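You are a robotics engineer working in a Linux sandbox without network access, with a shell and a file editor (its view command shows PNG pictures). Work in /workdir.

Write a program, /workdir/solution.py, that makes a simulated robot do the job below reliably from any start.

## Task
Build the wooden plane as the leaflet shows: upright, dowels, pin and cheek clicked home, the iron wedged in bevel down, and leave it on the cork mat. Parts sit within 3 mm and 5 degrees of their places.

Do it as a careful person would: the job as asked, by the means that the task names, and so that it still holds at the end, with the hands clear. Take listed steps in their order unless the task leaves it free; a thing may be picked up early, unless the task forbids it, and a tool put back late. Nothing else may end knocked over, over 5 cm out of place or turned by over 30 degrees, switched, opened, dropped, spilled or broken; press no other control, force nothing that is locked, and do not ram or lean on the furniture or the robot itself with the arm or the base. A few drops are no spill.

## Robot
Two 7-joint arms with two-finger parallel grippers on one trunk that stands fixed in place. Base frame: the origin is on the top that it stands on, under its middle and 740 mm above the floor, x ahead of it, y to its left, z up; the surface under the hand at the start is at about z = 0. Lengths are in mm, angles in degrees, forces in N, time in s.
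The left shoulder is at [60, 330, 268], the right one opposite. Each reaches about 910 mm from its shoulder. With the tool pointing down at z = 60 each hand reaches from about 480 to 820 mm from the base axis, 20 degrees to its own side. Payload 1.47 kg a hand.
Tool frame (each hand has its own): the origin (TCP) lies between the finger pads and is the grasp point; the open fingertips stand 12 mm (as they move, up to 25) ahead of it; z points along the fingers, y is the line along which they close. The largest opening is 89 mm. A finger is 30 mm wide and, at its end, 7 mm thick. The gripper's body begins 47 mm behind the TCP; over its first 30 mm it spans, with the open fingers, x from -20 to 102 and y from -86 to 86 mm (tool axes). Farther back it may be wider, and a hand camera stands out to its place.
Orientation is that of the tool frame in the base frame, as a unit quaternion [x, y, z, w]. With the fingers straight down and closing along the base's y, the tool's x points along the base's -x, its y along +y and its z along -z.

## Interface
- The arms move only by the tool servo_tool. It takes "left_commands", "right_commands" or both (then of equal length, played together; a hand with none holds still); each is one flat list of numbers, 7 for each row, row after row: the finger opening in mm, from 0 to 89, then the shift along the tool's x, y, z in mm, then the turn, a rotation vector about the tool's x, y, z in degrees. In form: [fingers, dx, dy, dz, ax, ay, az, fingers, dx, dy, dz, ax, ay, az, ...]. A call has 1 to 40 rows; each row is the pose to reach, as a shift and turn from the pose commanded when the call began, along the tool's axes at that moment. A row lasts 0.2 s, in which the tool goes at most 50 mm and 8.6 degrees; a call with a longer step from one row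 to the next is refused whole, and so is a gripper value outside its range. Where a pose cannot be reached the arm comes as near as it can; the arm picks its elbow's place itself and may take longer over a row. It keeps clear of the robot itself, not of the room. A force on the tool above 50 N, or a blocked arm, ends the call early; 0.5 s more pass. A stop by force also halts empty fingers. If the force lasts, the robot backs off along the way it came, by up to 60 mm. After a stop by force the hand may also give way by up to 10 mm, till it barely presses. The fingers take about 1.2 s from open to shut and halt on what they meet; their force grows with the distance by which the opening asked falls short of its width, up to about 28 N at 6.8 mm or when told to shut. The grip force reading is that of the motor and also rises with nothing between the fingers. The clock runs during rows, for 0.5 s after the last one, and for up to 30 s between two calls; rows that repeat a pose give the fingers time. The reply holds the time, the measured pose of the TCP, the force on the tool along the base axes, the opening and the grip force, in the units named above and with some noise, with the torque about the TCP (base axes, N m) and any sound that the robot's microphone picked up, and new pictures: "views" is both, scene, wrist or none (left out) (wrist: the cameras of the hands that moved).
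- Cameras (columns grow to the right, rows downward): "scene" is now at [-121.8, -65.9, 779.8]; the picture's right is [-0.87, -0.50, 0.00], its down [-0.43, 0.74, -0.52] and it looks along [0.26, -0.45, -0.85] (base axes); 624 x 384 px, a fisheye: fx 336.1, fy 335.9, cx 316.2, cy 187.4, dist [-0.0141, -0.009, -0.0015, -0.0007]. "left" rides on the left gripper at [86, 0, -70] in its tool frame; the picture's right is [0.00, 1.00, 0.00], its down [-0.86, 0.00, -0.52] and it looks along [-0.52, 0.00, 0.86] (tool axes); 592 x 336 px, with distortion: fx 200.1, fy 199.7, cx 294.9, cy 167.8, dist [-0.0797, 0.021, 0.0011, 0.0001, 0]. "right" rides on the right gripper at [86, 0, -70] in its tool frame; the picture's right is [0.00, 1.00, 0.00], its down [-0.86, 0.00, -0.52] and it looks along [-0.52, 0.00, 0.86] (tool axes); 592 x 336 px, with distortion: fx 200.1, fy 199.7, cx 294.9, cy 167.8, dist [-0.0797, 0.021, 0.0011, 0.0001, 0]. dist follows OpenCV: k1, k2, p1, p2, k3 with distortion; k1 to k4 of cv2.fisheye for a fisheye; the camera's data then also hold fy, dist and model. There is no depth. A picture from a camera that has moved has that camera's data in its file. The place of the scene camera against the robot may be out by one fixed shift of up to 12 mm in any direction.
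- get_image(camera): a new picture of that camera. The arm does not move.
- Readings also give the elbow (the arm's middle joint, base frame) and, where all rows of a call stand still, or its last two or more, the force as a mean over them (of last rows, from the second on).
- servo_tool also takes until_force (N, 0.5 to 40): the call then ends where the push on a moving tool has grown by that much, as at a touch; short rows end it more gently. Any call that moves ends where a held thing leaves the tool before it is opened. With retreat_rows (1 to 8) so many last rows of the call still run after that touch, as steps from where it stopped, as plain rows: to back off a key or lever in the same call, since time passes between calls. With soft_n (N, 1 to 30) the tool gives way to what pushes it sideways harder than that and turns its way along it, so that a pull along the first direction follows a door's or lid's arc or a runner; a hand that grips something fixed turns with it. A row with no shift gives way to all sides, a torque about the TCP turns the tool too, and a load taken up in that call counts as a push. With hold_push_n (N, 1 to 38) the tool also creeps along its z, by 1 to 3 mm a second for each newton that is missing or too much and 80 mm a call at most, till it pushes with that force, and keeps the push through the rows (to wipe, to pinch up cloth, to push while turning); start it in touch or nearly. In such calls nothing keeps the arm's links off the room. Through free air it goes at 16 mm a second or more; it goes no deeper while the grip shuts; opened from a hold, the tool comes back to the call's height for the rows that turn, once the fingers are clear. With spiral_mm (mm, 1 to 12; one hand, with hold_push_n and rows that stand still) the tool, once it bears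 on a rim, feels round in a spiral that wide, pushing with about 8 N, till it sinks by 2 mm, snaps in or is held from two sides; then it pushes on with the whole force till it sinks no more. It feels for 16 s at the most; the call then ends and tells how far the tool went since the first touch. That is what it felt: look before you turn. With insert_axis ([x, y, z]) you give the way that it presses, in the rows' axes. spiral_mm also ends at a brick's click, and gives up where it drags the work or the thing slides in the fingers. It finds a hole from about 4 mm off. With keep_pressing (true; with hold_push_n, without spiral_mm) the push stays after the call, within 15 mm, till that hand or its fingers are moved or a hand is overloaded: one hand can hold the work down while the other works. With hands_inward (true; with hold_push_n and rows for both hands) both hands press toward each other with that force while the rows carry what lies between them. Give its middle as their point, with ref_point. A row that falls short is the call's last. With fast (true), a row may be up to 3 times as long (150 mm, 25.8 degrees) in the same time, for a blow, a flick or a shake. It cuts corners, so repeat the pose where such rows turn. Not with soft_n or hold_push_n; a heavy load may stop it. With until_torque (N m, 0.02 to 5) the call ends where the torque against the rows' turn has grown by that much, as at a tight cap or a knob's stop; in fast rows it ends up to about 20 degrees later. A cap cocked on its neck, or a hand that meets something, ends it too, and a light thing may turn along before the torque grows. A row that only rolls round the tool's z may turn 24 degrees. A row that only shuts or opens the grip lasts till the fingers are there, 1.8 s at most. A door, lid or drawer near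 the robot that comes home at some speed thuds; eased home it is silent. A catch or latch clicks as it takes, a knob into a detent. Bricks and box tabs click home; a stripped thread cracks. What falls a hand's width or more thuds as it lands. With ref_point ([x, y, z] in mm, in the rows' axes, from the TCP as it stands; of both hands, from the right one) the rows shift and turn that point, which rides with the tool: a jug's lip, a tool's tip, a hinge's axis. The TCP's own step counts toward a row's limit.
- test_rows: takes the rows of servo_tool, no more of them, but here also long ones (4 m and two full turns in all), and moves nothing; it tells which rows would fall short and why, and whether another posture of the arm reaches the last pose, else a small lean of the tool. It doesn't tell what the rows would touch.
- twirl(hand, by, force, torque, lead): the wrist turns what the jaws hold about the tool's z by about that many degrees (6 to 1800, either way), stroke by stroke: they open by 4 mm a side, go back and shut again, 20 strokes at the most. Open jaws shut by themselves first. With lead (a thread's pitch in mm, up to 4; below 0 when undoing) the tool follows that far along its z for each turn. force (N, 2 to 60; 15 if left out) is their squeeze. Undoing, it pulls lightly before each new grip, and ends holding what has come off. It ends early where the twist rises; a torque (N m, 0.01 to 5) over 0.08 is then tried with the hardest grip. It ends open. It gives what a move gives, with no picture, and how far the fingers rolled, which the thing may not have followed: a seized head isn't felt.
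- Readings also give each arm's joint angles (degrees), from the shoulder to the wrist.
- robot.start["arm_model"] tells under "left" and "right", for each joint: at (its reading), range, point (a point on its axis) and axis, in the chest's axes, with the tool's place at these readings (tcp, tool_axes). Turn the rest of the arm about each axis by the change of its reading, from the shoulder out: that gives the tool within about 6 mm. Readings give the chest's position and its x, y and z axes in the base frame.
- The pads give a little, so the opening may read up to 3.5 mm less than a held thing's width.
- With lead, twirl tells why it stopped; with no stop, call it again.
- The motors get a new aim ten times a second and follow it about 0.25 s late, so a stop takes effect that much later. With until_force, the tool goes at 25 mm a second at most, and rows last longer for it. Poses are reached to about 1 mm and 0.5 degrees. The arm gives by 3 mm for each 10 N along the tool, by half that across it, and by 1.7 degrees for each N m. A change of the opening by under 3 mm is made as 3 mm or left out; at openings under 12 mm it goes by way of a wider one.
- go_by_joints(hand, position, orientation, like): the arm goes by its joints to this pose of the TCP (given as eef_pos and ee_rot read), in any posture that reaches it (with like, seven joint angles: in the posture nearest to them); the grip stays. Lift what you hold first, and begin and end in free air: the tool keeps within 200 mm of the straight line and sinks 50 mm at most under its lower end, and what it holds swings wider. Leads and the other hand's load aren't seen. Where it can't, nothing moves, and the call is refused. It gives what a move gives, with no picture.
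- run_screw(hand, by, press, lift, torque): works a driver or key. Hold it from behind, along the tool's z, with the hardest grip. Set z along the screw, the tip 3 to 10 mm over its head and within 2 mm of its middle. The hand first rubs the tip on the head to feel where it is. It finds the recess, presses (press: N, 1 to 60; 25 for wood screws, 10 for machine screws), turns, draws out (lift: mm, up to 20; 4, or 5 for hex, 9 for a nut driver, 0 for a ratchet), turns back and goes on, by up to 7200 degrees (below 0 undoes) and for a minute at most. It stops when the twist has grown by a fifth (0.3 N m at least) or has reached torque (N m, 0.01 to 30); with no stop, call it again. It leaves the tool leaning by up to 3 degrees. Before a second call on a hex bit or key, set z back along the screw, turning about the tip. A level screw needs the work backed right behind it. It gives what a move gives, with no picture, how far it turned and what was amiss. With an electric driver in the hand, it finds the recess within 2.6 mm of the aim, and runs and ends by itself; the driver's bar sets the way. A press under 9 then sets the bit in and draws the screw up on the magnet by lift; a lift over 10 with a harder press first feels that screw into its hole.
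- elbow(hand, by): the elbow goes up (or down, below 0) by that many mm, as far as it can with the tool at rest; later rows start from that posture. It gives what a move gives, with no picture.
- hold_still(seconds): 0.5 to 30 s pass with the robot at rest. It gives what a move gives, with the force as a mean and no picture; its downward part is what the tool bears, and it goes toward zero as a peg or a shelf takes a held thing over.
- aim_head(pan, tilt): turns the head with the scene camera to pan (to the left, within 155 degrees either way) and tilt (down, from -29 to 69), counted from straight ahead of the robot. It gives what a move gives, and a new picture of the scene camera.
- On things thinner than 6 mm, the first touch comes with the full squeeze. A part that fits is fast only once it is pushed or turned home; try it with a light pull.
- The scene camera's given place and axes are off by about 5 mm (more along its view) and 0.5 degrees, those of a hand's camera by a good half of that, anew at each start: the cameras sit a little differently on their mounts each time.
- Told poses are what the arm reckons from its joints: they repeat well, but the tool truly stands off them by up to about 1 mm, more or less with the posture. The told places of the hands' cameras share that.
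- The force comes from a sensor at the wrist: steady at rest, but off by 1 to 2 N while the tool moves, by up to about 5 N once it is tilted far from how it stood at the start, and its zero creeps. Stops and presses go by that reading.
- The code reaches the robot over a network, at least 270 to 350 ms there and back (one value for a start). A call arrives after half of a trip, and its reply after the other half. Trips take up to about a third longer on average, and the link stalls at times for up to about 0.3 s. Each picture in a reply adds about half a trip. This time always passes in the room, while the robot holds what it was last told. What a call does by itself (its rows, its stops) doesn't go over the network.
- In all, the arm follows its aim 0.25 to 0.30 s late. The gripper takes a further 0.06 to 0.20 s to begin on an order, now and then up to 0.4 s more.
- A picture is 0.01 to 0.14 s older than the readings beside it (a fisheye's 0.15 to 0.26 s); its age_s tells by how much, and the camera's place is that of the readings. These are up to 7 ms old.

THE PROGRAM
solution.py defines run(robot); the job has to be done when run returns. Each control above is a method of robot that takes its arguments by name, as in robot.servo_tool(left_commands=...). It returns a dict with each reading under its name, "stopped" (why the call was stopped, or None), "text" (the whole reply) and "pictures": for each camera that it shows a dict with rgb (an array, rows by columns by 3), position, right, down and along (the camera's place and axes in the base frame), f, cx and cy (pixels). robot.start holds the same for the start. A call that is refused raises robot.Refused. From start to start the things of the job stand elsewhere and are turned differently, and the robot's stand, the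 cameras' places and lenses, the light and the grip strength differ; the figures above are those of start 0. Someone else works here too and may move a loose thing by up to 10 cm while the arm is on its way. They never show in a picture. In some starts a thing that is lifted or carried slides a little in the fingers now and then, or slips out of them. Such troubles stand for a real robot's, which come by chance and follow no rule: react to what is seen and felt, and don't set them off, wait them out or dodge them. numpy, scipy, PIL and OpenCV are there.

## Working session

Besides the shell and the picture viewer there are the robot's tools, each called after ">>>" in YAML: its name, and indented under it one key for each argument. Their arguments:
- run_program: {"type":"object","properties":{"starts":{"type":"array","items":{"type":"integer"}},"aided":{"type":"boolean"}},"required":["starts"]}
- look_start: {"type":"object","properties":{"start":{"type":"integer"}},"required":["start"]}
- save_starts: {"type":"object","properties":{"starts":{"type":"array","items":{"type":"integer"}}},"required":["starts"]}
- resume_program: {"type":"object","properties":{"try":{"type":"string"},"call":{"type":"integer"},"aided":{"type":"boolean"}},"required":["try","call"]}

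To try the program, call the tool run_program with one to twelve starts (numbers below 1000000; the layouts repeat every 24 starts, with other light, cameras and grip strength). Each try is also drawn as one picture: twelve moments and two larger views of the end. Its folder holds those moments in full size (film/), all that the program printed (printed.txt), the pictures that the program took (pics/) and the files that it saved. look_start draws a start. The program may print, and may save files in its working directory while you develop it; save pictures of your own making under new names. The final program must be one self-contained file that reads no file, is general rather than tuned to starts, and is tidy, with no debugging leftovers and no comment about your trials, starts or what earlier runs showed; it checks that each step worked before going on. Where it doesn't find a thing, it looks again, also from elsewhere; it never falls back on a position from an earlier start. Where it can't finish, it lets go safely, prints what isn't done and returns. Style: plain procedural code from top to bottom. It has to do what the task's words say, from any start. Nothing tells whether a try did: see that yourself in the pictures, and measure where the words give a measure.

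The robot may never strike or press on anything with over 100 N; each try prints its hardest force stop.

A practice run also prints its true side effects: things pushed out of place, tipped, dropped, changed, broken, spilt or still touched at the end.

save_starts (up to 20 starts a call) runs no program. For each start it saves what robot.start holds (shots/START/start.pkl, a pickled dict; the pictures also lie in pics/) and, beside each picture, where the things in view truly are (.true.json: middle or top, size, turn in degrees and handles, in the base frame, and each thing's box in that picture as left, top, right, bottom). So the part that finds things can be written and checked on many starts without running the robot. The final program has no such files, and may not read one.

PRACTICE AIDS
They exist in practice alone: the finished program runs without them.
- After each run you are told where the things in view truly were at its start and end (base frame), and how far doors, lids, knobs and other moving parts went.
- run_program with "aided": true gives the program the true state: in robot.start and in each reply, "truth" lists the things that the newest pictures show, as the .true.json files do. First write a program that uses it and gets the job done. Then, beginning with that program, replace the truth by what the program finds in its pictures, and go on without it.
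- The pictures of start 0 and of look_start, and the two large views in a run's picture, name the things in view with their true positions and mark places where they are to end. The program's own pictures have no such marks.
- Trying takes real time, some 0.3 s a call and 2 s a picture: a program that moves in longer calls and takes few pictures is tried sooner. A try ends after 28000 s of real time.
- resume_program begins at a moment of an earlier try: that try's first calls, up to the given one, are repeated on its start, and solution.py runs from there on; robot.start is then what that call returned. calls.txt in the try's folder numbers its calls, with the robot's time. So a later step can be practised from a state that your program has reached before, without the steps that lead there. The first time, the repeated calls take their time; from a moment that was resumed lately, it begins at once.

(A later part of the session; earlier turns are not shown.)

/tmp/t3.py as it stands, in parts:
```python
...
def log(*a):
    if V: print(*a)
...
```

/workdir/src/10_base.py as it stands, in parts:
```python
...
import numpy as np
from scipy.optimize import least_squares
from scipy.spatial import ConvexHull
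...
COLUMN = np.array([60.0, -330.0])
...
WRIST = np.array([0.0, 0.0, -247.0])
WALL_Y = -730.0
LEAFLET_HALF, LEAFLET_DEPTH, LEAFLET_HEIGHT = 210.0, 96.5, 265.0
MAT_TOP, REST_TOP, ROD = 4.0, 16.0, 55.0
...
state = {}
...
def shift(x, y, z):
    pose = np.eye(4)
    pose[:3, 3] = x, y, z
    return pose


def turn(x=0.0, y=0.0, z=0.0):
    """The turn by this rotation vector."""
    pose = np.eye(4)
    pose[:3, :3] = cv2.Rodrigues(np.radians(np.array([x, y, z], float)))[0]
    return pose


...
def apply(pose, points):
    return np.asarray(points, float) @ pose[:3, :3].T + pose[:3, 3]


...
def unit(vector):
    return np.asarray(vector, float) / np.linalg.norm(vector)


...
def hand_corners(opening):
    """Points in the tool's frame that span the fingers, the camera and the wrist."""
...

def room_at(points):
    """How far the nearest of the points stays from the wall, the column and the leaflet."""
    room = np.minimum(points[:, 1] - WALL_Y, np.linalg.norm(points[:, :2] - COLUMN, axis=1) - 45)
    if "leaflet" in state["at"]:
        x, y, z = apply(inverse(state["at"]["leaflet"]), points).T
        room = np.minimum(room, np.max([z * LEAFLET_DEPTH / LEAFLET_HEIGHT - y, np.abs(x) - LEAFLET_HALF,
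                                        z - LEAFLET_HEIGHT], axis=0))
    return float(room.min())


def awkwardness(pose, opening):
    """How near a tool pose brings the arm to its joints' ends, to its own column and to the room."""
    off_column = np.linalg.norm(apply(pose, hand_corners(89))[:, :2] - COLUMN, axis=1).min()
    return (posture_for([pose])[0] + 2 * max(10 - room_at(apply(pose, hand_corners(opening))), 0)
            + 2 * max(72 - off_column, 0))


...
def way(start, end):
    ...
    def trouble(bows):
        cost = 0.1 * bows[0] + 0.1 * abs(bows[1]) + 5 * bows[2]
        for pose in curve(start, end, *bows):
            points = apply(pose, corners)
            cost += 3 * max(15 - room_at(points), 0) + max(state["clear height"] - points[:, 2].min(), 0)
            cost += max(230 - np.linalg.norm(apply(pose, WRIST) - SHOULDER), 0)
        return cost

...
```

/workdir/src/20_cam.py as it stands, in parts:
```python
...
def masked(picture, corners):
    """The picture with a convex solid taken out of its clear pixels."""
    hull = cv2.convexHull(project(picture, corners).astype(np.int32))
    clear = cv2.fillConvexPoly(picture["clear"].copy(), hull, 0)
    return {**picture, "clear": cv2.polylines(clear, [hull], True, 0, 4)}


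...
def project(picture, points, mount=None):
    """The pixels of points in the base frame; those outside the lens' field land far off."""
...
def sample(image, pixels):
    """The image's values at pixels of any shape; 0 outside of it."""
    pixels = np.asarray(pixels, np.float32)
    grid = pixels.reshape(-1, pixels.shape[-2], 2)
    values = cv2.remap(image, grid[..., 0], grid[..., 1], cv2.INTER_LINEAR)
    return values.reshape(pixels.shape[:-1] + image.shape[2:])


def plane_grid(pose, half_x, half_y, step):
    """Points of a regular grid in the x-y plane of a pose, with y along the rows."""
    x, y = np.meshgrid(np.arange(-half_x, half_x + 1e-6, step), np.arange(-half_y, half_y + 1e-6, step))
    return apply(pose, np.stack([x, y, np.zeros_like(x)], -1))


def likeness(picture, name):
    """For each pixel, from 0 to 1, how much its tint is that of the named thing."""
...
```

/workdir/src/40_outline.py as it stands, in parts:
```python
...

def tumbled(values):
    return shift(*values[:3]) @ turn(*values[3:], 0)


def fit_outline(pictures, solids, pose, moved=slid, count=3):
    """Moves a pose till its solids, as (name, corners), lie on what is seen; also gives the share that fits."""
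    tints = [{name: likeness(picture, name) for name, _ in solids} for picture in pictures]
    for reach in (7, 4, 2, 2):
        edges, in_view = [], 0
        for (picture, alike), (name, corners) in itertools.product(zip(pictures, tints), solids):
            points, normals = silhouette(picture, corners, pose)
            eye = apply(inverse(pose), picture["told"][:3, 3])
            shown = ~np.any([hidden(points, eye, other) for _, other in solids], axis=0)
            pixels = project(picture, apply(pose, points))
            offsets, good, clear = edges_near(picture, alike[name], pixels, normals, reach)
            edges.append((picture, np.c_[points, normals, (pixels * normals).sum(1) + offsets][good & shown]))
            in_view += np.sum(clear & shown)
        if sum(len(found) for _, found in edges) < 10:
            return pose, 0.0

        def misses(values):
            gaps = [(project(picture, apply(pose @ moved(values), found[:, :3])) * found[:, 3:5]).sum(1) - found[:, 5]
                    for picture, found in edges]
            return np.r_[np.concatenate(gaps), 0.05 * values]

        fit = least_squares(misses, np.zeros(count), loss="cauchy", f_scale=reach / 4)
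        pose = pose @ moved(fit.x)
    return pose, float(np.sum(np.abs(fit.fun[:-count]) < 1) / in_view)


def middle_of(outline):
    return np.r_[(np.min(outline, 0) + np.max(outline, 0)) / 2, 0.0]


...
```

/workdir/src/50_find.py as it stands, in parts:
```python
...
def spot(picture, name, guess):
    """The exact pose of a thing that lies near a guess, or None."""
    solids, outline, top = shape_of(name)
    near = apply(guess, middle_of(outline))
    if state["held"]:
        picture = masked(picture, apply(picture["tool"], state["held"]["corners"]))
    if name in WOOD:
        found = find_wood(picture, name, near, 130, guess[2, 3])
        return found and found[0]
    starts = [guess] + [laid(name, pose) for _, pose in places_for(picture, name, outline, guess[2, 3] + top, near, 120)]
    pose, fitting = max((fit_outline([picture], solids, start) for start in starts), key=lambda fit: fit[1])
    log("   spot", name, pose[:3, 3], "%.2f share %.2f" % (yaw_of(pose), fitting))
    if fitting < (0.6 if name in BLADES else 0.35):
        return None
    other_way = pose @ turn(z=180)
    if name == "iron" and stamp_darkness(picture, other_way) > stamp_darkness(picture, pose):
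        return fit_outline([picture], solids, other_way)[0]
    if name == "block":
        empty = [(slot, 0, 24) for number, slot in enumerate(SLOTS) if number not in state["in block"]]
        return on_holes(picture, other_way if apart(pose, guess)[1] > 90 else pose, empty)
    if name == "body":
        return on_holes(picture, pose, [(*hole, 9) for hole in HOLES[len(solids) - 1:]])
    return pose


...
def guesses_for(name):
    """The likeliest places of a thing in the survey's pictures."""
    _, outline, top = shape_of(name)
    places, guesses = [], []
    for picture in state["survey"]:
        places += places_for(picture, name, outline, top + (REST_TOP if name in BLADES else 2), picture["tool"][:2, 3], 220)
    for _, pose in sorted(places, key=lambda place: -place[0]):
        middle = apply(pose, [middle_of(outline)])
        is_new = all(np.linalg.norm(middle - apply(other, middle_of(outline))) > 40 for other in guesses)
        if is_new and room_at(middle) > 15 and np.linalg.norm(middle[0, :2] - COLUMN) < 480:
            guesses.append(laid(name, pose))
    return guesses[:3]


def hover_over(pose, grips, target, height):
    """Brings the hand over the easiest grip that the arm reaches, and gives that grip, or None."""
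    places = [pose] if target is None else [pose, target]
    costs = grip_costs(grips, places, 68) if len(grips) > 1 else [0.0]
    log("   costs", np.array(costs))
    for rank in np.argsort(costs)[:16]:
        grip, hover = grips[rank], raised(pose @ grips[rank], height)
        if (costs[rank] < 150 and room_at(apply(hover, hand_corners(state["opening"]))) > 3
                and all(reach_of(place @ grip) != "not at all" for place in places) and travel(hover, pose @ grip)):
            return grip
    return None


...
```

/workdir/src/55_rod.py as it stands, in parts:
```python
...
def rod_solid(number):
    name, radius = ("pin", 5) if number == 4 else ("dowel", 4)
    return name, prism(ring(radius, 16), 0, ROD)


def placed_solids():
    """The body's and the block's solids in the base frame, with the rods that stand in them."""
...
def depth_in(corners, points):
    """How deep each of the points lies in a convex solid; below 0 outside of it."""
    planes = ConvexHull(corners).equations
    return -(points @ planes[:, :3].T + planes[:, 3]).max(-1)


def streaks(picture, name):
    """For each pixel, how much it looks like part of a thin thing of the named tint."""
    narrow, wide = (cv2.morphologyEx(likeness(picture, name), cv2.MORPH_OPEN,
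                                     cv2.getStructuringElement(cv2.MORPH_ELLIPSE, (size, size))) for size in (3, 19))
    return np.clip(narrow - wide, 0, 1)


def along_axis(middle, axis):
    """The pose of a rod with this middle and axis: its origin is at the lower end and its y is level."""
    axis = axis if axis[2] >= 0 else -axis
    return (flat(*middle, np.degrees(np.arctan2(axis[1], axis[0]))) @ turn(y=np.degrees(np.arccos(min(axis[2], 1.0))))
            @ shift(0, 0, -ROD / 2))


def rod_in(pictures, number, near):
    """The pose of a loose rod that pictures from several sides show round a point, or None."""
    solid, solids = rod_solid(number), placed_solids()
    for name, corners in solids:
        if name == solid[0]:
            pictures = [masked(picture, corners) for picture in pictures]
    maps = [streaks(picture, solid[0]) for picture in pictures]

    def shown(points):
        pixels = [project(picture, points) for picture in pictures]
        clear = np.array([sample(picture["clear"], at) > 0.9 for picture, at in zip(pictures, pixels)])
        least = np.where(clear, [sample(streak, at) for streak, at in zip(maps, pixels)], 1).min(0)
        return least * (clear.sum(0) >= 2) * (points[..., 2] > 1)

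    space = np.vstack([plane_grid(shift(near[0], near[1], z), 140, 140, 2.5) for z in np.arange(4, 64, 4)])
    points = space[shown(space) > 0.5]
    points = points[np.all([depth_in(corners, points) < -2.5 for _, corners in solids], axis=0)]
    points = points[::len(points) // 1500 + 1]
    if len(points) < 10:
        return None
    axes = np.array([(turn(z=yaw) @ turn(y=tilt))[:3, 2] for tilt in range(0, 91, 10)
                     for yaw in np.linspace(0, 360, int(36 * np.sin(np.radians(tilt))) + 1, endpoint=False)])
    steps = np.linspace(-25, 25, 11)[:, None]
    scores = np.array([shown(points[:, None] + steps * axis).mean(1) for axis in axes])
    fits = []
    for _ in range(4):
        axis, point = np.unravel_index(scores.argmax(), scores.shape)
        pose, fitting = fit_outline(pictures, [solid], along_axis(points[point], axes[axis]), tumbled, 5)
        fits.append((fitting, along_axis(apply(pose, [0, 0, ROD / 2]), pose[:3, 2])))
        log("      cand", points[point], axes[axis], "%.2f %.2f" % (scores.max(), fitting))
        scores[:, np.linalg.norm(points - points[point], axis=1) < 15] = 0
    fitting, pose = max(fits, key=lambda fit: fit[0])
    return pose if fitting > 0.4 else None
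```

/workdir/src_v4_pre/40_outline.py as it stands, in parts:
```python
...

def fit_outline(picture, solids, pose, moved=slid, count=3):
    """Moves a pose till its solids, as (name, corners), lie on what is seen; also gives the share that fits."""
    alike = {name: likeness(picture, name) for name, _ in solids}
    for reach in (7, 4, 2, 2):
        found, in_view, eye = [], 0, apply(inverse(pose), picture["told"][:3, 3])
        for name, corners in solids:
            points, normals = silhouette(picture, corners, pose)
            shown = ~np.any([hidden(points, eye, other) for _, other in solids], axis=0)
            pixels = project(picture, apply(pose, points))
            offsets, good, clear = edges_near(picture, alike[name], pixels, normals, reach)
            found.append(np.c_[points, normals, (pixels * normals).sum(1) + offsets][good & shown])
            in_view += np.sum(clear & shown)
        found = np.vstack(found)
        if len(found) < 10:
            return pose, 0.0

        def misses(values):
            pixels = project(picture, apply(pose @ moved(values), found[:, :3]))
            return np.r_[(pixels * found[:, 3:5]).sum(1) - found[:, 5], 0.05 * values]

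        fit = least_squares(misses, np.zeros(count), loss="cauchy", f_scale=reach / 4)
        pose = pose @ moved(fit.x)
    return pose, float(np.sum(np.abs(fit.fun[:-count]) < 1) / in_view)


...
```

View /tmp/m.png

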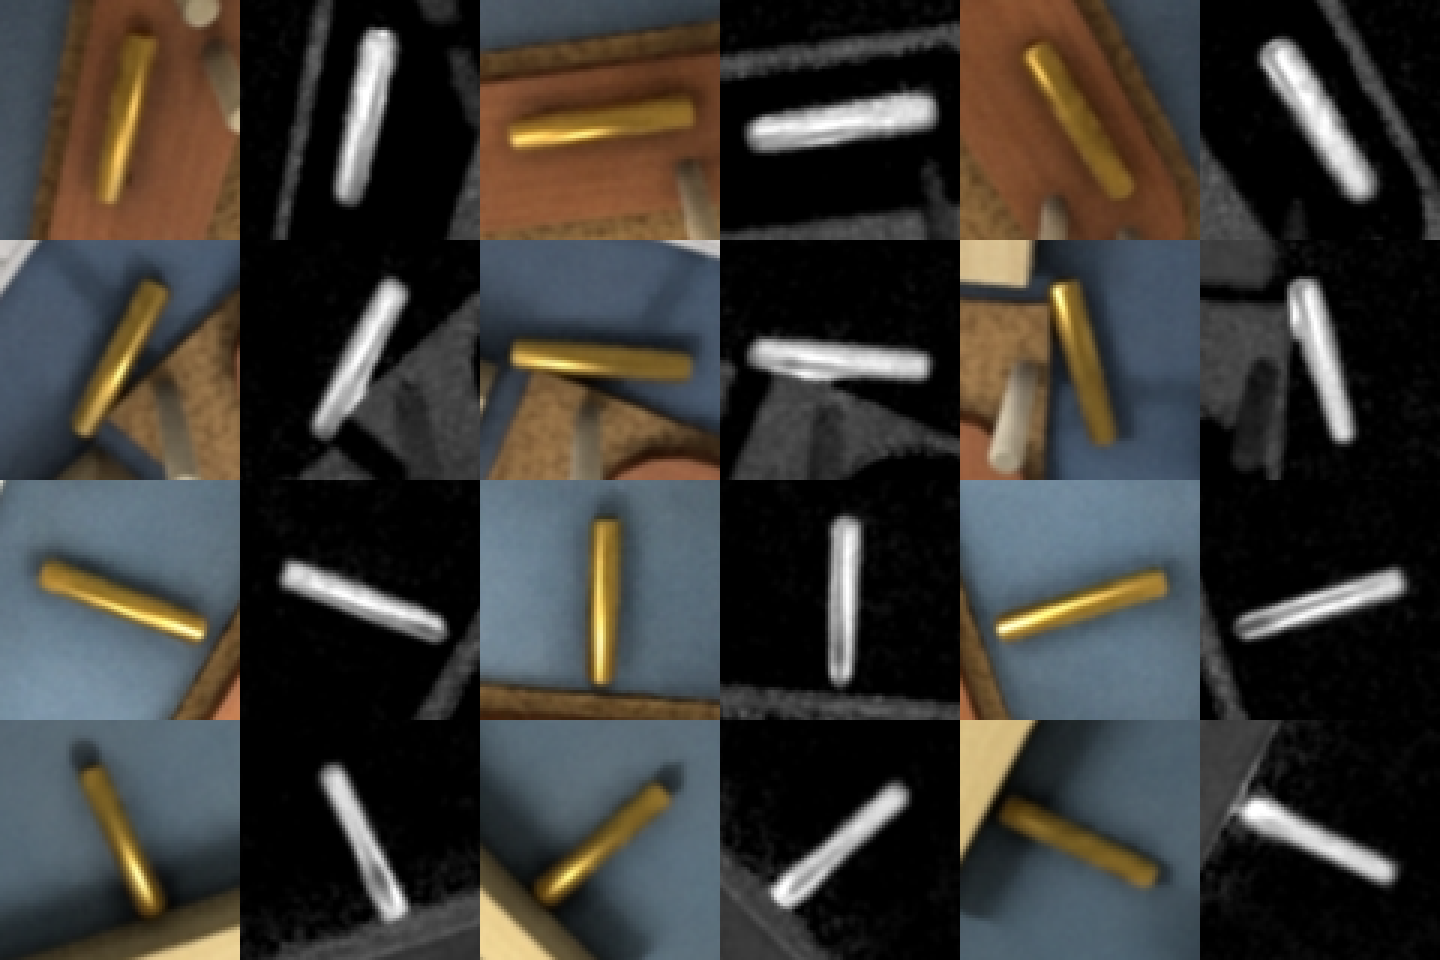

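```bash
cd /workdir; python - <<'E'
f='src/55_rod.py'; s=open(f).read()
s=s.replace('''    maps = [streaks(picture, solid[0]) for picture in pictures]
''','''    maps = [streaks(picture, solid[0]) for picture in pictures]
    pictures = [{**picture, "rgb": np.dstack([likeness(picture, solid[0])] * 3)} for picture in pictures]
''')
s=s.replace('''        pose, fitting = fit_outline(pictures, [solid], along_axis(points[point], axes[axis]), tumbled, 5)
''','''        pose = along_axis(points[point], axes[axis])
        for _ in range(2):
            pose, fitting = fit_outline(pictures, [solid], pose, tumbled, 5)
''')
s=s.replace('log("      cand", points[point], axes[axis], "%.2f %.2f" % (scores.max(), fitting))','log("      cand", points[point], axes[axis], "%.2f %.2f" % (scores.max(), fitting), apply(pose,[0,0,27.5]), "%.2f"%shown(apply(pose,[(0,0,z) for z in range(2,55,5)])[None]).mean())')
open(f,'w').write(s)
E
python /tmp/t3.py; python /tmp/t3.py v | grep -B4 -E "^(7 \[24|13 \[27|14 \[20|7 \[20|3 \[20|13 \[30|0 \[23|14 \[31)"
```

```text
0 [20, 21, 22] 2 mid [ 324.59 -122.48    2.76] err [-0.41 -0.48 -1.24] tilt 88.1/90 yaw -89/1 2.1s
0 [23, 24, 25] 2 mid [ 324.63 -122.81    4.58] err [-0.37 -0.81  0.58] tilt 84.6/90 yaw 90/1 1.2s
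0 [27, 28, 29] 3 mid [ 262.64 -277.79   17.01] err [-0.36 -0.79  0.01] tilt 86.7/90 yaw 77/-12 1.0s
0 [30, 31, 32] 3 mid [ 262.73 -277.43   17.1 ] err [-0.27 -0.43  0.1 ] tilt 86.8/90 yaw 77/-12 1.1s
0 [34, 35, 36] 4 mid [ 271.87 -359.76   15.12] err [-1.13 -0.76 -2.88] tilt 84.6/90 yaw 91/-178 1.2s
0 [37, 38, 39] 4 mid [ 271.95 -359.33   15.75] err [-1.05 -0.33 -2.25] tilt 89.3/90 yaw -88/-178 1.1s
3 [20, 21, 22] 2 mid [ 247.51 -308.98   34.17] err [-0.49 -0.98 -1.83] tilt 2.4/0 yaw 72/-91 0.9s
3 [24, 25, 26] 3 mid [ 274.45 -282.4    17.6 ] err [ 0.45 -0.4   0.6 ] tilt 85.2/90 yaw 108/-162 1.2s
3 [27, 28, 29] 3 mid [ 274.35 -281.98   17.65] err [0.35 0.02 0.65] tilt 86.3/90 yaw -71/-162 1.3s
3 [31, 32, 33] 4 mid [ 354.64 -122.54    1.59] err [-2.36  0.46 -3.41] tilt 80.4/90 yaw 170/-102 1.0s
3 [34, 35, 36] 4 mid [ 354.59 -123.56    2.35] err [-2.41 -0.56 -2.65] tilt 82.6/90 yaw 168/-102 1.0s
7 [20, 21, 22] 2 mid [ 360.16 -114.84   24.77] err [ 91.16  -3.84 -11.23] tilt 35.9/0 yaw -95/-92 1.0s
7 [24, 25, 26] 3 mid [ 288.66 -226.35   39.19] err [ 0.66 -0.35  7.19] tilt 2.6/0 yaw -130/-90 1.2s
7 [28, 29, 30] 4 mid [ 306.22 -224.12    2.13] err [ 0.22 -1.12 -2.87] tilt 71.6/90 yaw 107/-162 1.2s
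7 [31, 32, 33] 4 mid [ 306.33 -223.94    4.33] err [ 0.33 -0.94 -0.67] tilt 75.1/90 yaw 106/-162 1.0s
13 [20, 21, 22] 2 mid [ 320.56 -195.03    4.1 ] err [-0.44 -2.03  0.1 ] tilt 89.4/90 yaw -140/130 1.1s
13 [23, 24, 25] 2 mid [ 320.11 -194.58    3.94] err [-0.89 -1.58 -0.06] tilt 89.0/90 yaw 40/130 0.9s
13 [27, 28, 29] 3 mid [ 282.12 -182.25   21.65] err [0.12 0.75 1.65] tilt 48.4/50 yaw 96/-107 1.2s
13 [30, 31, 32] 3 mid [ 281.68 -182.25   21.62] err [-0.32  0.75  1.62] tilt 48.3/50 yaw 96/-107 1.2s
13 [34, 35, 36] 4 mid [ 331.27 -307.62    2.89] err [ 1.27 -0.62 -2.11] tilt 81.0/90 yaw -178/-87 1.3s
13 [37, 38, 39] 4 mid [ 328.39 -307.98    4.86] err [-1.61 -0.98 -0.14] tilt 78.3/90 yaw 3/-87 1.0s
14 [20, 21, 22] 2 mid [ 267.85 -162.49   21.68] err [ -4.15 -58.49 -14.32] tilt 87.5/0 yaw 106/-73 1.3s
14 [24, 25, 26] 3 mid [ 178.36 -160.63    3.55] err [ 0.36  0.37 -0.45] tilt 83.3/90 yaw 36/-51 1.3s
14 [27, 28, 29] 3 mid [ 177.13 -161.66    4.07] err [-0.87 -0.66  0.07] tilt 88.4/90 yaw 39/-51 1.1s
14 [31, 32, 33] 4 mid [ 265.49 -340.64   32.74] err [-2.51  0.36 -3.26] tilt 5.6/0 yaw -18/-90 1.0s
20 [20, 21, 22] 2 mid [ 252.32 -306.76   15.75] err [-1.68  0.24 -1.25] tilt 85.7/90 yaw 68/-21 1.0s
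20 [23, 24, 25] 2 mid [ 252.58 -306.17   15.85] err [-1.42  0.83 -1.15] tilt 88.9/90 yaw 69/-21 1.2s
20 [27, 28, 29] 3 mid [ 261.65 -310.84   16.32] err [-1.35 -0.84 -0.68] tilt 84.9/90 yaw 68/159 1.0s
20 [30, 31] 3 mid [ 262.09 -311.19   15.85] err [-0.91 -1.19 -1.15] tilt 87.2/90 yaw 69/159 0.7s
20 [32, 33, 34] 3 mid [ 261.45 -310.35   15.72] err [-1.55 -0.35 -1.28] tilt 85.9/90 yaw 67/159 1.1s
20 [36, 37, 38] 4 mid [ 266.23 -341.7    32.32] err [-3.77 -2.7  -3.68] tilt 8.2/0 yaw 35/-30 1.1s
      cand [ 325.2 -122.4    4. ] [ 0.04 -1.    0.  ] 1.00 0.80 [ 324.63 -122.81    4.58] 0.99
      cand [ 325.2 -107.4    4. ] [0.04 1.   0.  ] 0.73 0.80 [ 324.63 -122.82    4.57] 1.00
      cand [ 325.2 -137.4    8. ] [ 0.04 -1.    0.  ] 0.72 0.80 [ 324.63 -122.83    4.56] 0.99
      cand [ 375.2 -214.9   32. ] [0.17 0.75 0.64] 0.62 0.32 [ 378.86 -196.21   43.7 ] 0.35
0 [23, 24, 25] 2 mid [ 324.63 -122.81    4.58] err [-0.37 -0.81  0.58] tilt 84.6/90 yaw 90/1 1.2s
--
      cand [ 246.8 -308.2   40. ] [0. 0. 1.] 0.87 0.62 [ 247.51 -308.98   34.17] 0.69
      cand [ 249.3 -308.2   56. ] [0. 0. 1.] 0.68 0.54 [ 247.78 -308.13   53.58] 0.73
      cand [ 246.8 -308.2   24. ] [0. 0. 1.] 0.60 0.58 [ 248.28 -307.2    34.03] 0.66
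      cand [ 246.8 -308.2   16. ] [0. 0. 1.] 0.00 0.62 [ 247.51 -308.98   34.16] 0.69
3 [20, 21, 22] 2 mid [ 247.51 -308.98   34.17] err [-0.49 -0.98 -1.83] tilt 2.4/0 yaw 72/-91 0.9s
--
      cand [ 289.2 -226.5   44. ] [0. 0. 1.] 0.83 0.56 [ 289.02 -227.23   31.6 ] 0.68
      cand [ 249.2 -124.    28. ] [0.04 1.   0.  ] 0.76 0.45 [ 251.14 -127.21   26.03] 0.36
      cand [ 289.2 -226.5   28. ] [ 0.11 -0.14  0.98] 0.71 0.55 [ 289.   -227.19   31.51] 0.68
      cand [ 361.7 -124.    40. ] [-0.   -0.64  0.77] 0.71 0.70 [ 360.16 -114.84   24.77] 0.59
7 [20, 21, 22] 2 mid [ 360.16 -114.84   24.77] err [ 91.16  -3.84 -11.23] tilt 35.9/0 yaw -95/-92 1.0s
      cand [ 287.9 -229.4   32. ] [0. 0. 1.] 0.97 0.75 [ 288.67 -226.33   39.32] 0.89
      cand [ 287.9 -226.9   48. ] [0.04 0.34 0.94] 0.80 0.76 [ 288.66 -226.35   39.19] 0.89
      cand [ 287.9 -229.4   16. ] [-0.04  0.17  0.98] 0.76 0.67 [ 288.97 -226.01   29.06] 0.87
      cand [295.4 -66.9  16. ] [0.04 1.   0.  ] 0.64 0.38 [294.76 -65.81   5.51] 0.13
7 [24, 25, 26] 3 mid [ 288.66 -226.35   39.19] err [ 0.66 -0.35  7.19] tilt 2.6/0 yaw -130/-90 1.2s
--
      cand [ 284.  -186.4   24. ] [-0.09  0.49  0.87] 0.89 0.68 [ 282.12 -182.25   21.65] 0.80
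      cand [ 281.5 -176.4   36. ] [0. 0. 1.] 0.72 0.28 [ 280.25 -174.79   28.34] 0.63
      cand [ 281.5 -188.9    8. ] [-0.09  0.94  0.34] 0.71 0.66 [ 282.11 -182.31   21.67] 0.80
      cand [251.5 -91.4  36. ] [ 0.32 -0.56  0.77] 0.68 0.48 [260.22 -89.79  48.8 ] 0.11
13 [27, 28, 29] 3 mid [ 282.12 -182.25   21.65] err [0.12 0.75 1.65] tilt 48.4/50 yaw 96/-107 1.2s
      cand [ 282.6 -187.9   24. ] [0.   0.64 0.77] 0.80 0.71 [ 281.68 -182.25   21.62] 0.68
      cand [ 142.6 -317.9   24. ] [0.61 0.61 0.5 ] 0.74 0.43 [  12.48 -389.52  -80.09] 0.00
      cand [290.1 -72.9  12. ] [ 0.04 -1.    0.  ] 0.73 0.31 [288.92 -71.74   3.38] 0.17
      cand [ 292.6 -102.9   12. ] [ 0.04 -1.    0.  ] 0.71 0.40 [ 289.96 -104.58   12.06] 0.15
13 [30, 31, 32] 3 mid [ 281.68 -182.25   21.62] err [-0.32  0.75  1.62] tilt 48.3/50 yaw 96/-107 1.3s
--
      cand [295.3 -99.1  16. ] [-0.29  0.96  0.  ] 0.67 0.42 [ 300.14 -116.72    3.24] 0.01
      cand [ 265.3 -156.6   28. ] [-0.29  0.96  0.  ] 0.66 0.44 [ 267.85 -162.49   21.68] 0.35
      cand [ 300.3 -116.6   16. ] [-0.29  0.96  0.  ] 0.64 0.42 [ 301.8  -122.58    3.28] 0.00
      cand [287.8 -71.6  16. ] [-0.29  0.96  0.  ] 0.63 0.29 [286.95 -76.41   9.86] 0.21
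14 [20, 21, 22] 2 mid [ 267.85 -162.49   21.68] err [ -4.15 -58.49 -14.32] tilt 87.5/0 yaw 106/-73 1.2s
--
      cand [ 266.9 -343.1   40. ] [0. 0. 1.] 0.80 0.46 [ 265.49 -340.64   32.74] 0.62
      cand [ 266.9 -340.6   56. ] [0. 0. 1.] 0.72 0.35 [ 267.95 -340.9    69.08] 0.53
      cand [ 266.9 -343.1   24. ] [-0.04  0.17  0.98] 0.51 0.46 [ 265.45 -340.62   32.89] 0.62
      cand [ 266.9 -343.1   24. ] [0. 0. 1.] 0.00 0.42 [ 267.32 -344.49   32.56] 0.57
14 [31, 32, 33] 4 mid [ 265.49 -340.64   32.74] err [-2.51  0.36 -3.26] tilt 5.6/0 yaw -18/-90 0.9s
```

```bash
cd /workdir; python - <<'E'
f='src/40_outline.py'; s=open(f).read()
old=s[s.index('def tumbled'):s.index('def middle_of')]
o=open('src_v3/40_outline.py').read()
open(f,'w').write(s.replace(old,o[o.index('def fit_outline'):o.index('def middle_of')]))
f='src/50_find.py'; s=open(f).read()
open(f,'w').write(s.replace('fit_outline([picture],','fit_outline(picture,'))
f='src/10_base.py'; s=open(f).read()
s=s.replace('import least_squares','import least_squares, minimize')
s=s.replace('''def room_at(points):
    """How far the nearest of the points stays from the wall, the column and the leaflet."""
    room = np.minimum(points[:, 1] - WALL_Y, np.linalg.norm(points[:, :2] - COLUMN, axis=1) - 45)
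''','''def room_at(points):
    """How far each of the points stays from the wall, the column, the mast and the leaflet."""
    room = np.minimum(points[:, 1] - WALL_Y, np.linalg.norm(points[:, :2] - COLUMN, axis=1) - 45)
    for low, high in MAST:
        room = np.minimum(room, np.maximum(np.subtract(low, points), np.subtract(points, high)).max(1))
''')
s=s.replace('''    return float(room.min())''','''    return room''')
s=s.replace('room_at(apply(pose, hand_corners(opening))), 0)','room_at(apply(pose, hand_corners(opening))).min(), 0)')
s=s.replace('15 - room_at(points), 0','15 - room_at(points).min(), 0')
s=s.replace('''WALL_Y = -730.0
''','''CAMERA = np.array([86.0, 0.0, -70.0])
MAST = [((-50, -28, 0), (76, 28, 120)), ((-40, -25, 120), (35, 25, 400))]
WALL_Y = -730.0
''')
open(f,'w').write(s)
f='src/50_find.py'; s=open(f).read()
s=s.replace('room_at(middle) > 15','room_at(middle)[0] > 15').replace('room_at(apply(hover, hand_corners(state["opening"]))) > 3','room_at(apply(hover, hand_corners(state["opening"]))).min() > 3')
open(f,'w').write(s)
f='src/55_rod.py'; s=open(f).read()
s=s[:s.index('def rod_in')]+'''def rod_in(pictures, number, near):
    """The pose of a loose rod that pictures from several sides show round a point, or None."""
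    name, solids = rod_solid(number)[0], placed_solids()
    for corners in [corners for other, corners in solids if other == name]:
        pictures = [masked(picture, corners) for picture in pictures]
    sharp = [streaks(picture, name) for picture in pictures]
    soft = [cv2.GaussianBlur(streak, (0, 0), 2.5) for streak in sharp]

    def seen(maps, points):
        """The maps' values at the points, and where they are in view."""
        pixels = [project(picture, points) for picture in pictures]
        return (np.array([sample(values, at) for values, at in zip(maps, pixels)]),
                np.array([sample(picture["clear"], at) > 0.9 for picture, at in zip(pictures, pixels)]))

    def agreed(points):
        values, clear = seen(sharp, points)
        return np.where(clear, values, 1).min(0) * (clear.sum(0) >= 2) * (points[..., 2] > 0)

    space = np.vstack([plane_grid(shift(near[0], near[1], z), 140, 140, 2.5) for z in np.arange(4, 64, 4)])
    points = space[agreed(space) > 0.5]
    points = points[(room_at(points) > 2) & np.all([depth_in(corners, points) < -2.5 for _, corners in solids], axis=0)]
    points = points[::len(points) // 1500 + 1]
    if len(points) == 0:
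        return None
    axes = np.array([(turn(z=yaw) @ turn(y=tilt))[:3, 2] for tilt in range(0, 91, 10)
                     for yaw in np.linspace(0, 360, int(36 * np.sin(np.radians(tilt))) + 1, endpoint=False)])
    steps = np.linspace(-26, 26, 14)[:, None]
    scores = np.array([agreed(points[:, None] + steps * axis).mean(1) for axis in axes])
    axis, point = np.unravel_index(scores.argmax(), scores.shape)
    line = np.r_[points[point], 20 * axes[axis]]
    clear = seen(soft, line[:3] + steps * axes[axis])[1]
    line = minimize(lambda line: -seen(soft, line[:3] + steps * unit(line[3:]))[0][clear].sum(), line,
                    method="Nelder-Mead", options={"initial_simplex": line + np.vstack([np.zeros(6), 2 * np.eye(6)])}).x
    log("      rod", line[:3], unit(line[3:]), "%.2f %.2f" % (scores.max(), agreed(line[:3] + steps * unit(line[3:])).mean()))
    return along_axis(line[:3], unit(line[3:])) if scores.max() > 0.7 else None
'''
open(f,'w').write(s)
E
python /tmp/t3.py v | paste - - | sed -e 's/rod \[.*\] \(0\.[0-9]* [01]\.[0-9]*\|1.00 [01]\.[0-9]*\)\t/\1 /' | cut -c1-150
```

```text
      0.99 0.99 0 [20, 21, 22] 2 mid [ 324.43 -122.66    2.57] err [-0.57 -0.66 -1.43] tilt 87.4/90 yaw -89/1 0.4s
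      0.99 0.85 0 [23, 24, 25] 2 mid [ 324.39 -123.24    3.37] err [-0.61 -1.24 -0.63] tilt 80.0/90 yaw 89/1 0.4s
      0.97 0.97 0 [27, 28, 29] 3 mid [ 262.6  -277.96   16.86] err [-0.4  -0.96 -0.14] tilt 79.7/90 yaw 76/-12 0.4s
      0.98 0.98 0 [30, 31, 32] 3 mid [ 262.62 -277.66   16.95] err [-0.38 -0.66 -0.05] tilt 84.2/90 yaw 76/-12 0.4s
      1.00 0.93 0 [34, 35, 36] 4 mid [ 271.76 -360.92   13.96] err [-1.24 -1.92 -4.04] tilt 56.6/90 yaw 84/-178 0.3s
      1.00 1.00 0 [37, 38, 39] 4 mid [ 272.06 -359.23   15.66] err [-0.94 -0.23 -2.34] tilt 84.0/90 yaw -88/-178 0.3s
      0.87 0.85 3 [20, 21, 22] 2 mid [ 247.5  -307.96   42.91] err [-0.5   0.04  6.91] tilt 3.4/0 yaw 7/-91 0.2s
      0.99 0.99 3 [24, 25, 26] 3 mid [ 274.31 -282.66   16.02] err [ 0.31 -0.66 -0.98] tilt 65.8/90 yaw 104/-162 0.4s
      0.99 0.99 3 [27, 28, 29] 3 mid [ 274.04 -282.09   16.62] err [ 0.04 -0.09 -0.38] tilt 86.0/90 yaw -71/-162 0.4s
      0.98 0.97 3 [31, 32, 33] 4 mid [ 354.51 -123.16    4.48] err [-2.49 -0.16 -0.52] tilt 86.1/90 yaw -12/-102 0.3s
      0.97 0.81 3 [34, 35, 36] 4 mid [ 354.07 -123.3     4.64] err [-2.93 -0.3  -0.36] tilt 86.5/90 yaw -11/-102 0.3s
      0.81 0.84 7 [20, 21, 22] 2 mid [ 288.96 -226.62   38.02] err [ 0.96 -0.62  6.02] tilt 1.0/0 yaw -36/-90 0.3s
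      0.65 0.62 7 [24, 25, 26] 3 NONE
      0.96 0.57 7 [28, 29, 30] 4 mid [ 304.3  -218.62    2.57] err [-1.7   4.38 -2.43] tilt 11.6/90 yaw -20/-162 0.5s
      0.98 0.92 7 [31, 32, 33] 4 mid [ 306.62 -223.84    3.93] err [ 0.62 -0.84 -1.07] tilt 82.7/90 yaw 107/-162 0.5s
      0.95 0.98 13 [20, 21, 22] 2 mid [ 321.57 -194.13    3.51] err [ 0.57 -1.13 -0.49] tilt 85.9/90 yaw -140/130 0.4s
      0.98 0.99 13 [23, 24, 25] 2 mid [ 320.23 -194.5     3.71] err [-0.77 -1.5  -0.29] tilt 84.2/90 yaw 40/130 0.3s
      0.88 0.80 13 [27, 28, 29] 3 mid [ 282.18 -183.61   21.27] err [ 0.18 -0.61  1.27] tilt 33.7/50 yaw 94/-107 0.6s
      0.79 0.66 13 [30, 31, 32] 3 mid [ 281.55 -182.23   21.27] err [-0.45  0.77  1.27] tilt 43.3/50 yaw 95/-107 0.5s
      0.93 0.98 13 [34, 35, 36] 4 mid [ 331.2  -308.12    4.24] err [ 1.2  -1.12 -0.76] tilt 81.4/90 yaw -176/-87 0.4s
      0.88 0.85 13 [37, 38, 39] 4 mid [ 329.52 -307.66    4.67] err [-0.48 -0.66 -0.33] tilt 79.2/90 yaw 3/-87 0.3s
      0.65 0.72 14 [20, 21, 22] 2 NONE
      0.93 0.84 14 [24, 25, 26] 3 mid [ 177.77 -161.09    3.7 ] err [-0.23 -0.09 -0.3 ] tilt 79.5/90 yaw 33/-51 0.4s
      0.99 0.99 14 [27, 28, 29] 3 mid [ 177.35 -161.54    3.93] err [-0.65 -0.54 -0.07] tilt 83.9/90 yaw 39/-51 0.5s
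      0.78 0.86 14 [31, 32, 33] 4 mid [ 267.4  -341.52   45.81] err [-0.6  -0.52  9.81] tilt 6.3/0 yaw 5/-90 0.2s
      0.99 0.99 20 [20, 21, 22] 2 mid [ 252.31 -306.68   15.97] err [-1.69  0.32 -1.03] tilt 78.6/90 yaw 67/-21 0.4s
      0.98 0.99 20 [23, 24, 25] 2 mid [ 252.17 -306.84   15.9 ] err [-1.83  0.16 -1.1 ] tilt 83.7/90 yaw 68/-21 0.4s
      0.99 0.99 20 [27, 28, 29] 3 mid [ 189.79 -256.47    8.71] err [-2.21  0.53  0.71] tilt 81.3/90 yaw 33/125 0.5s
      0.99 0.99 20 [30, 31] 3 mid [ 261.99 -311.83   15.88] err [-1.01 -1.83 -1.12] tilt 84.0/90 yaw 70/159 0.3s
      0.99 0.99 20 [32, 33, 34] 3 mid [ 261.6  -310.09   15.61] err [-1.4  -0.09 -1.39] tilt 84.5/90 yaw 67/159 0.5s
      0.71 0.77 20 [36, 37, 38] 4 mid [ 268.75 -339.54   47.15] err [-1.25 -0.54 11.15] tilt 7.2/0 yaw 5/-30 0.3s
```

```bash
cd /workdir; python - <<'E'
f='src/55_rod.py'; s=open(f).read()
a=s.index('    line = np.r_[points'); b=s.index('    log("      rod"')
s=s[:a]+'''    line, wider = np.r_[points[point], 20 * axes[axis]], np.arange(-37.0, 38.0)[:, None]
    weights = seen(soft, line[:3] + wider * axes[axis])[1] * np.sign(ROD / 2 - np.abs(wider.T))
    line = minimize(lambda line: -np.sum(seen(soft, line[:3] + wider * unit(line[3:]))[0] * weights), line,
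                    method="Nelder-Mead", options={"initial_simplex": line + np.vstack([np.zeros(6), 2 * np.eye(6)])}).x
'''+s[b:]
open(f,'w').write(s)
E
python /tmp/t3.py | cut -c1-150 | awk '{$5="";print}'
```

```text
0 [20, 21, 22]  mid [ 324.44 -122.71 4.5 ] err [-0.56 -0.71 0.5 ] tilt 90.0/90 yaw 91/1 0.5s
0 [23, 24, 25]  mid [ 324.68 -122.78 4.85] err [-0.32 -0.78 0.85] tilt 88.5/90 yaw -89/1 0.4s
0 [27, 28, 29]  mid [ 262.87 -277.5 17.88] err [-0.13 -0.5 0.88] tilt 89.2/90 yaw -103/-12 0.4s
0 [30, 31, 32]  mid [ 263. -277.16 18.1 ] err [-0. -0.16 1.1 ] tilt 89.3/90 yaw -102/-12 0.4s
0 [34, 35, 36]  mid [ 272.09 -359.48 16.19] err [-0.91 -0.48 -1.81] tilt 86.8/90 yaw -87/-178 0.5s
0 [37, 38, 39]  mid [ 272.63 -359.5 17.74] err [-0.37 -0.5 -0.26] tilt 90.0/90 yaw -89/-178 0.3s
3 [20, 21, 22]  mid [ 247.6 -307.95 43.65] err [-0.4 0.05 7.65] tilt 1.1/0 yaw 7/-91 0.3s
3 [24, 25, 26]  mid [ 274.48 -282.09 18.65] err [ 0.48 -0.09 1.65] tilt 88.2/90 yaw -71/-162 0.5s
3 [27, 28, 29]  mid [ 274.56 -281.83 18.81] err [0.56 0.17 1.81] tilt 89.6/90 yaw -71/-162 0.5s
3 [31, 32, 33]  mid [ 354.68 -123.39 5.89] err [-2.32 -0.39 0.89] tilt 87.3/90 yaw 169/-102 0.4s
3 [34, 35, 36]  mid [ 355.11 -123.13 6.28] err [-1.89 -0.13 1.28] tilt 85.5/90 yaw 168/-102 0.4s
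7 [20, 21, 22]  mid [ 289.01 -226.43 39.46] err [ 1.01 -0.43 7.46] tilt 4.0/0 yaw -111/-90 0.4s
7 [24, 25, 26]  NONE
7 [28, 29, 30]  mid [ 306.86 -223.24 5.23] err [ 0.86 -0.24 0.23] tilt 84.7/90 yaw -70/-162 0.4s
7 [31, 32, 33]  mid [ 306.83 -223.27 5.72] err [ 0.83 -0.27 0.72] tilt 88.3/90 yaw -71/-162 0.4s
13 [20, 21, 22]  mid [ 321.56 -194.26 4.14] err [ 0.56 -1.26 0.14] tilt 89.5/90 yaw -140/130 0.5s
13 [23, 24, 25]  mid [ 320.57 -194.26 4.05] err [-0.43 -1.26 0.05] tilt 89.5/90 yaw -140/130 0.4s
13 [27, 28, 29]  mid [ 281.9 -182.64 21.47] err [-0.1 0.36 1.47] tilt 53.3/50 yaw 99/-107 0.6s
13 [30, 31, 32]  mid [ 281.37 -182.11 21.1 ] err [-0.63 0.89 1.1 ] tilt 54.5/50 yaw 98/-107 0.5s
13 [34, 35, 36]  mid [ 330.68 -308.16 4.58] err [ 0.68 -1.16 -0.42] tilt 88.7/90 yaw -177/-87 0.3s
13 [37, 38, 39]  mid [ 330.16 -307.79 5.45] err [ 0.16 -0.79 0.45] tilt 88.3/90 yaw 4/-87 0.3s
14 [20, 21, 22]  NONE
14 [24, 25, 26]  mid [ 179.21 -160.32 4.56] err [1.21 0.68 0.56] tilt 89.1/90 yaw -141/-51 0.5s
14 [27, 28, 29]  mid [ 177.58 -161.34 4.16] err [-0.42 -0.34 0.16] tilt 89.9/90 yaw 39/-51 0.7s
14 [31, 32, 33]  mid [ 267.4 -341.49 46.45] err [-0.6 -0.49 10.45] tilt 4.5/0 yaw 7/-90 0.3s
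20 [20, 21, 22]  mid [ 252.58 -306.42 17.08] err [-1.42 0.58 0.08] tilt 89.7/90 yaw -111/-21 0.5s
20 [23, 24, 25]  mid [ 252.69 -306.38 17.24] err [-1.31 0.62 0.24] tilt 89.3/90 yaw -111/-21 0.5s
20 [27, 28, 29]  mid [ 189.94 -256.48 9.07] err [-2.06 0.52 1.07] tilt 89.9/90 yaw -145/125 0.7s
20 [30, 31] 3  [ 262.12 -311.14 16.53] err [-0.88 -1.14 -0.47] tilt 88.1/90 yaw -112/159 0.3s
20 [32, 33, 34]  mid [ 261.93 -310.01 16.62] err [-1.07 -0.01 -0.38] tilt 89.6/90 yaw -112/159 0.5s
20 [36, 37, 38]  mid [ 268.68 -339.51 46.85] err [-1.32 -0.51 10.85] tilt 5.3/0 yaw 3/-30 0.3s
```

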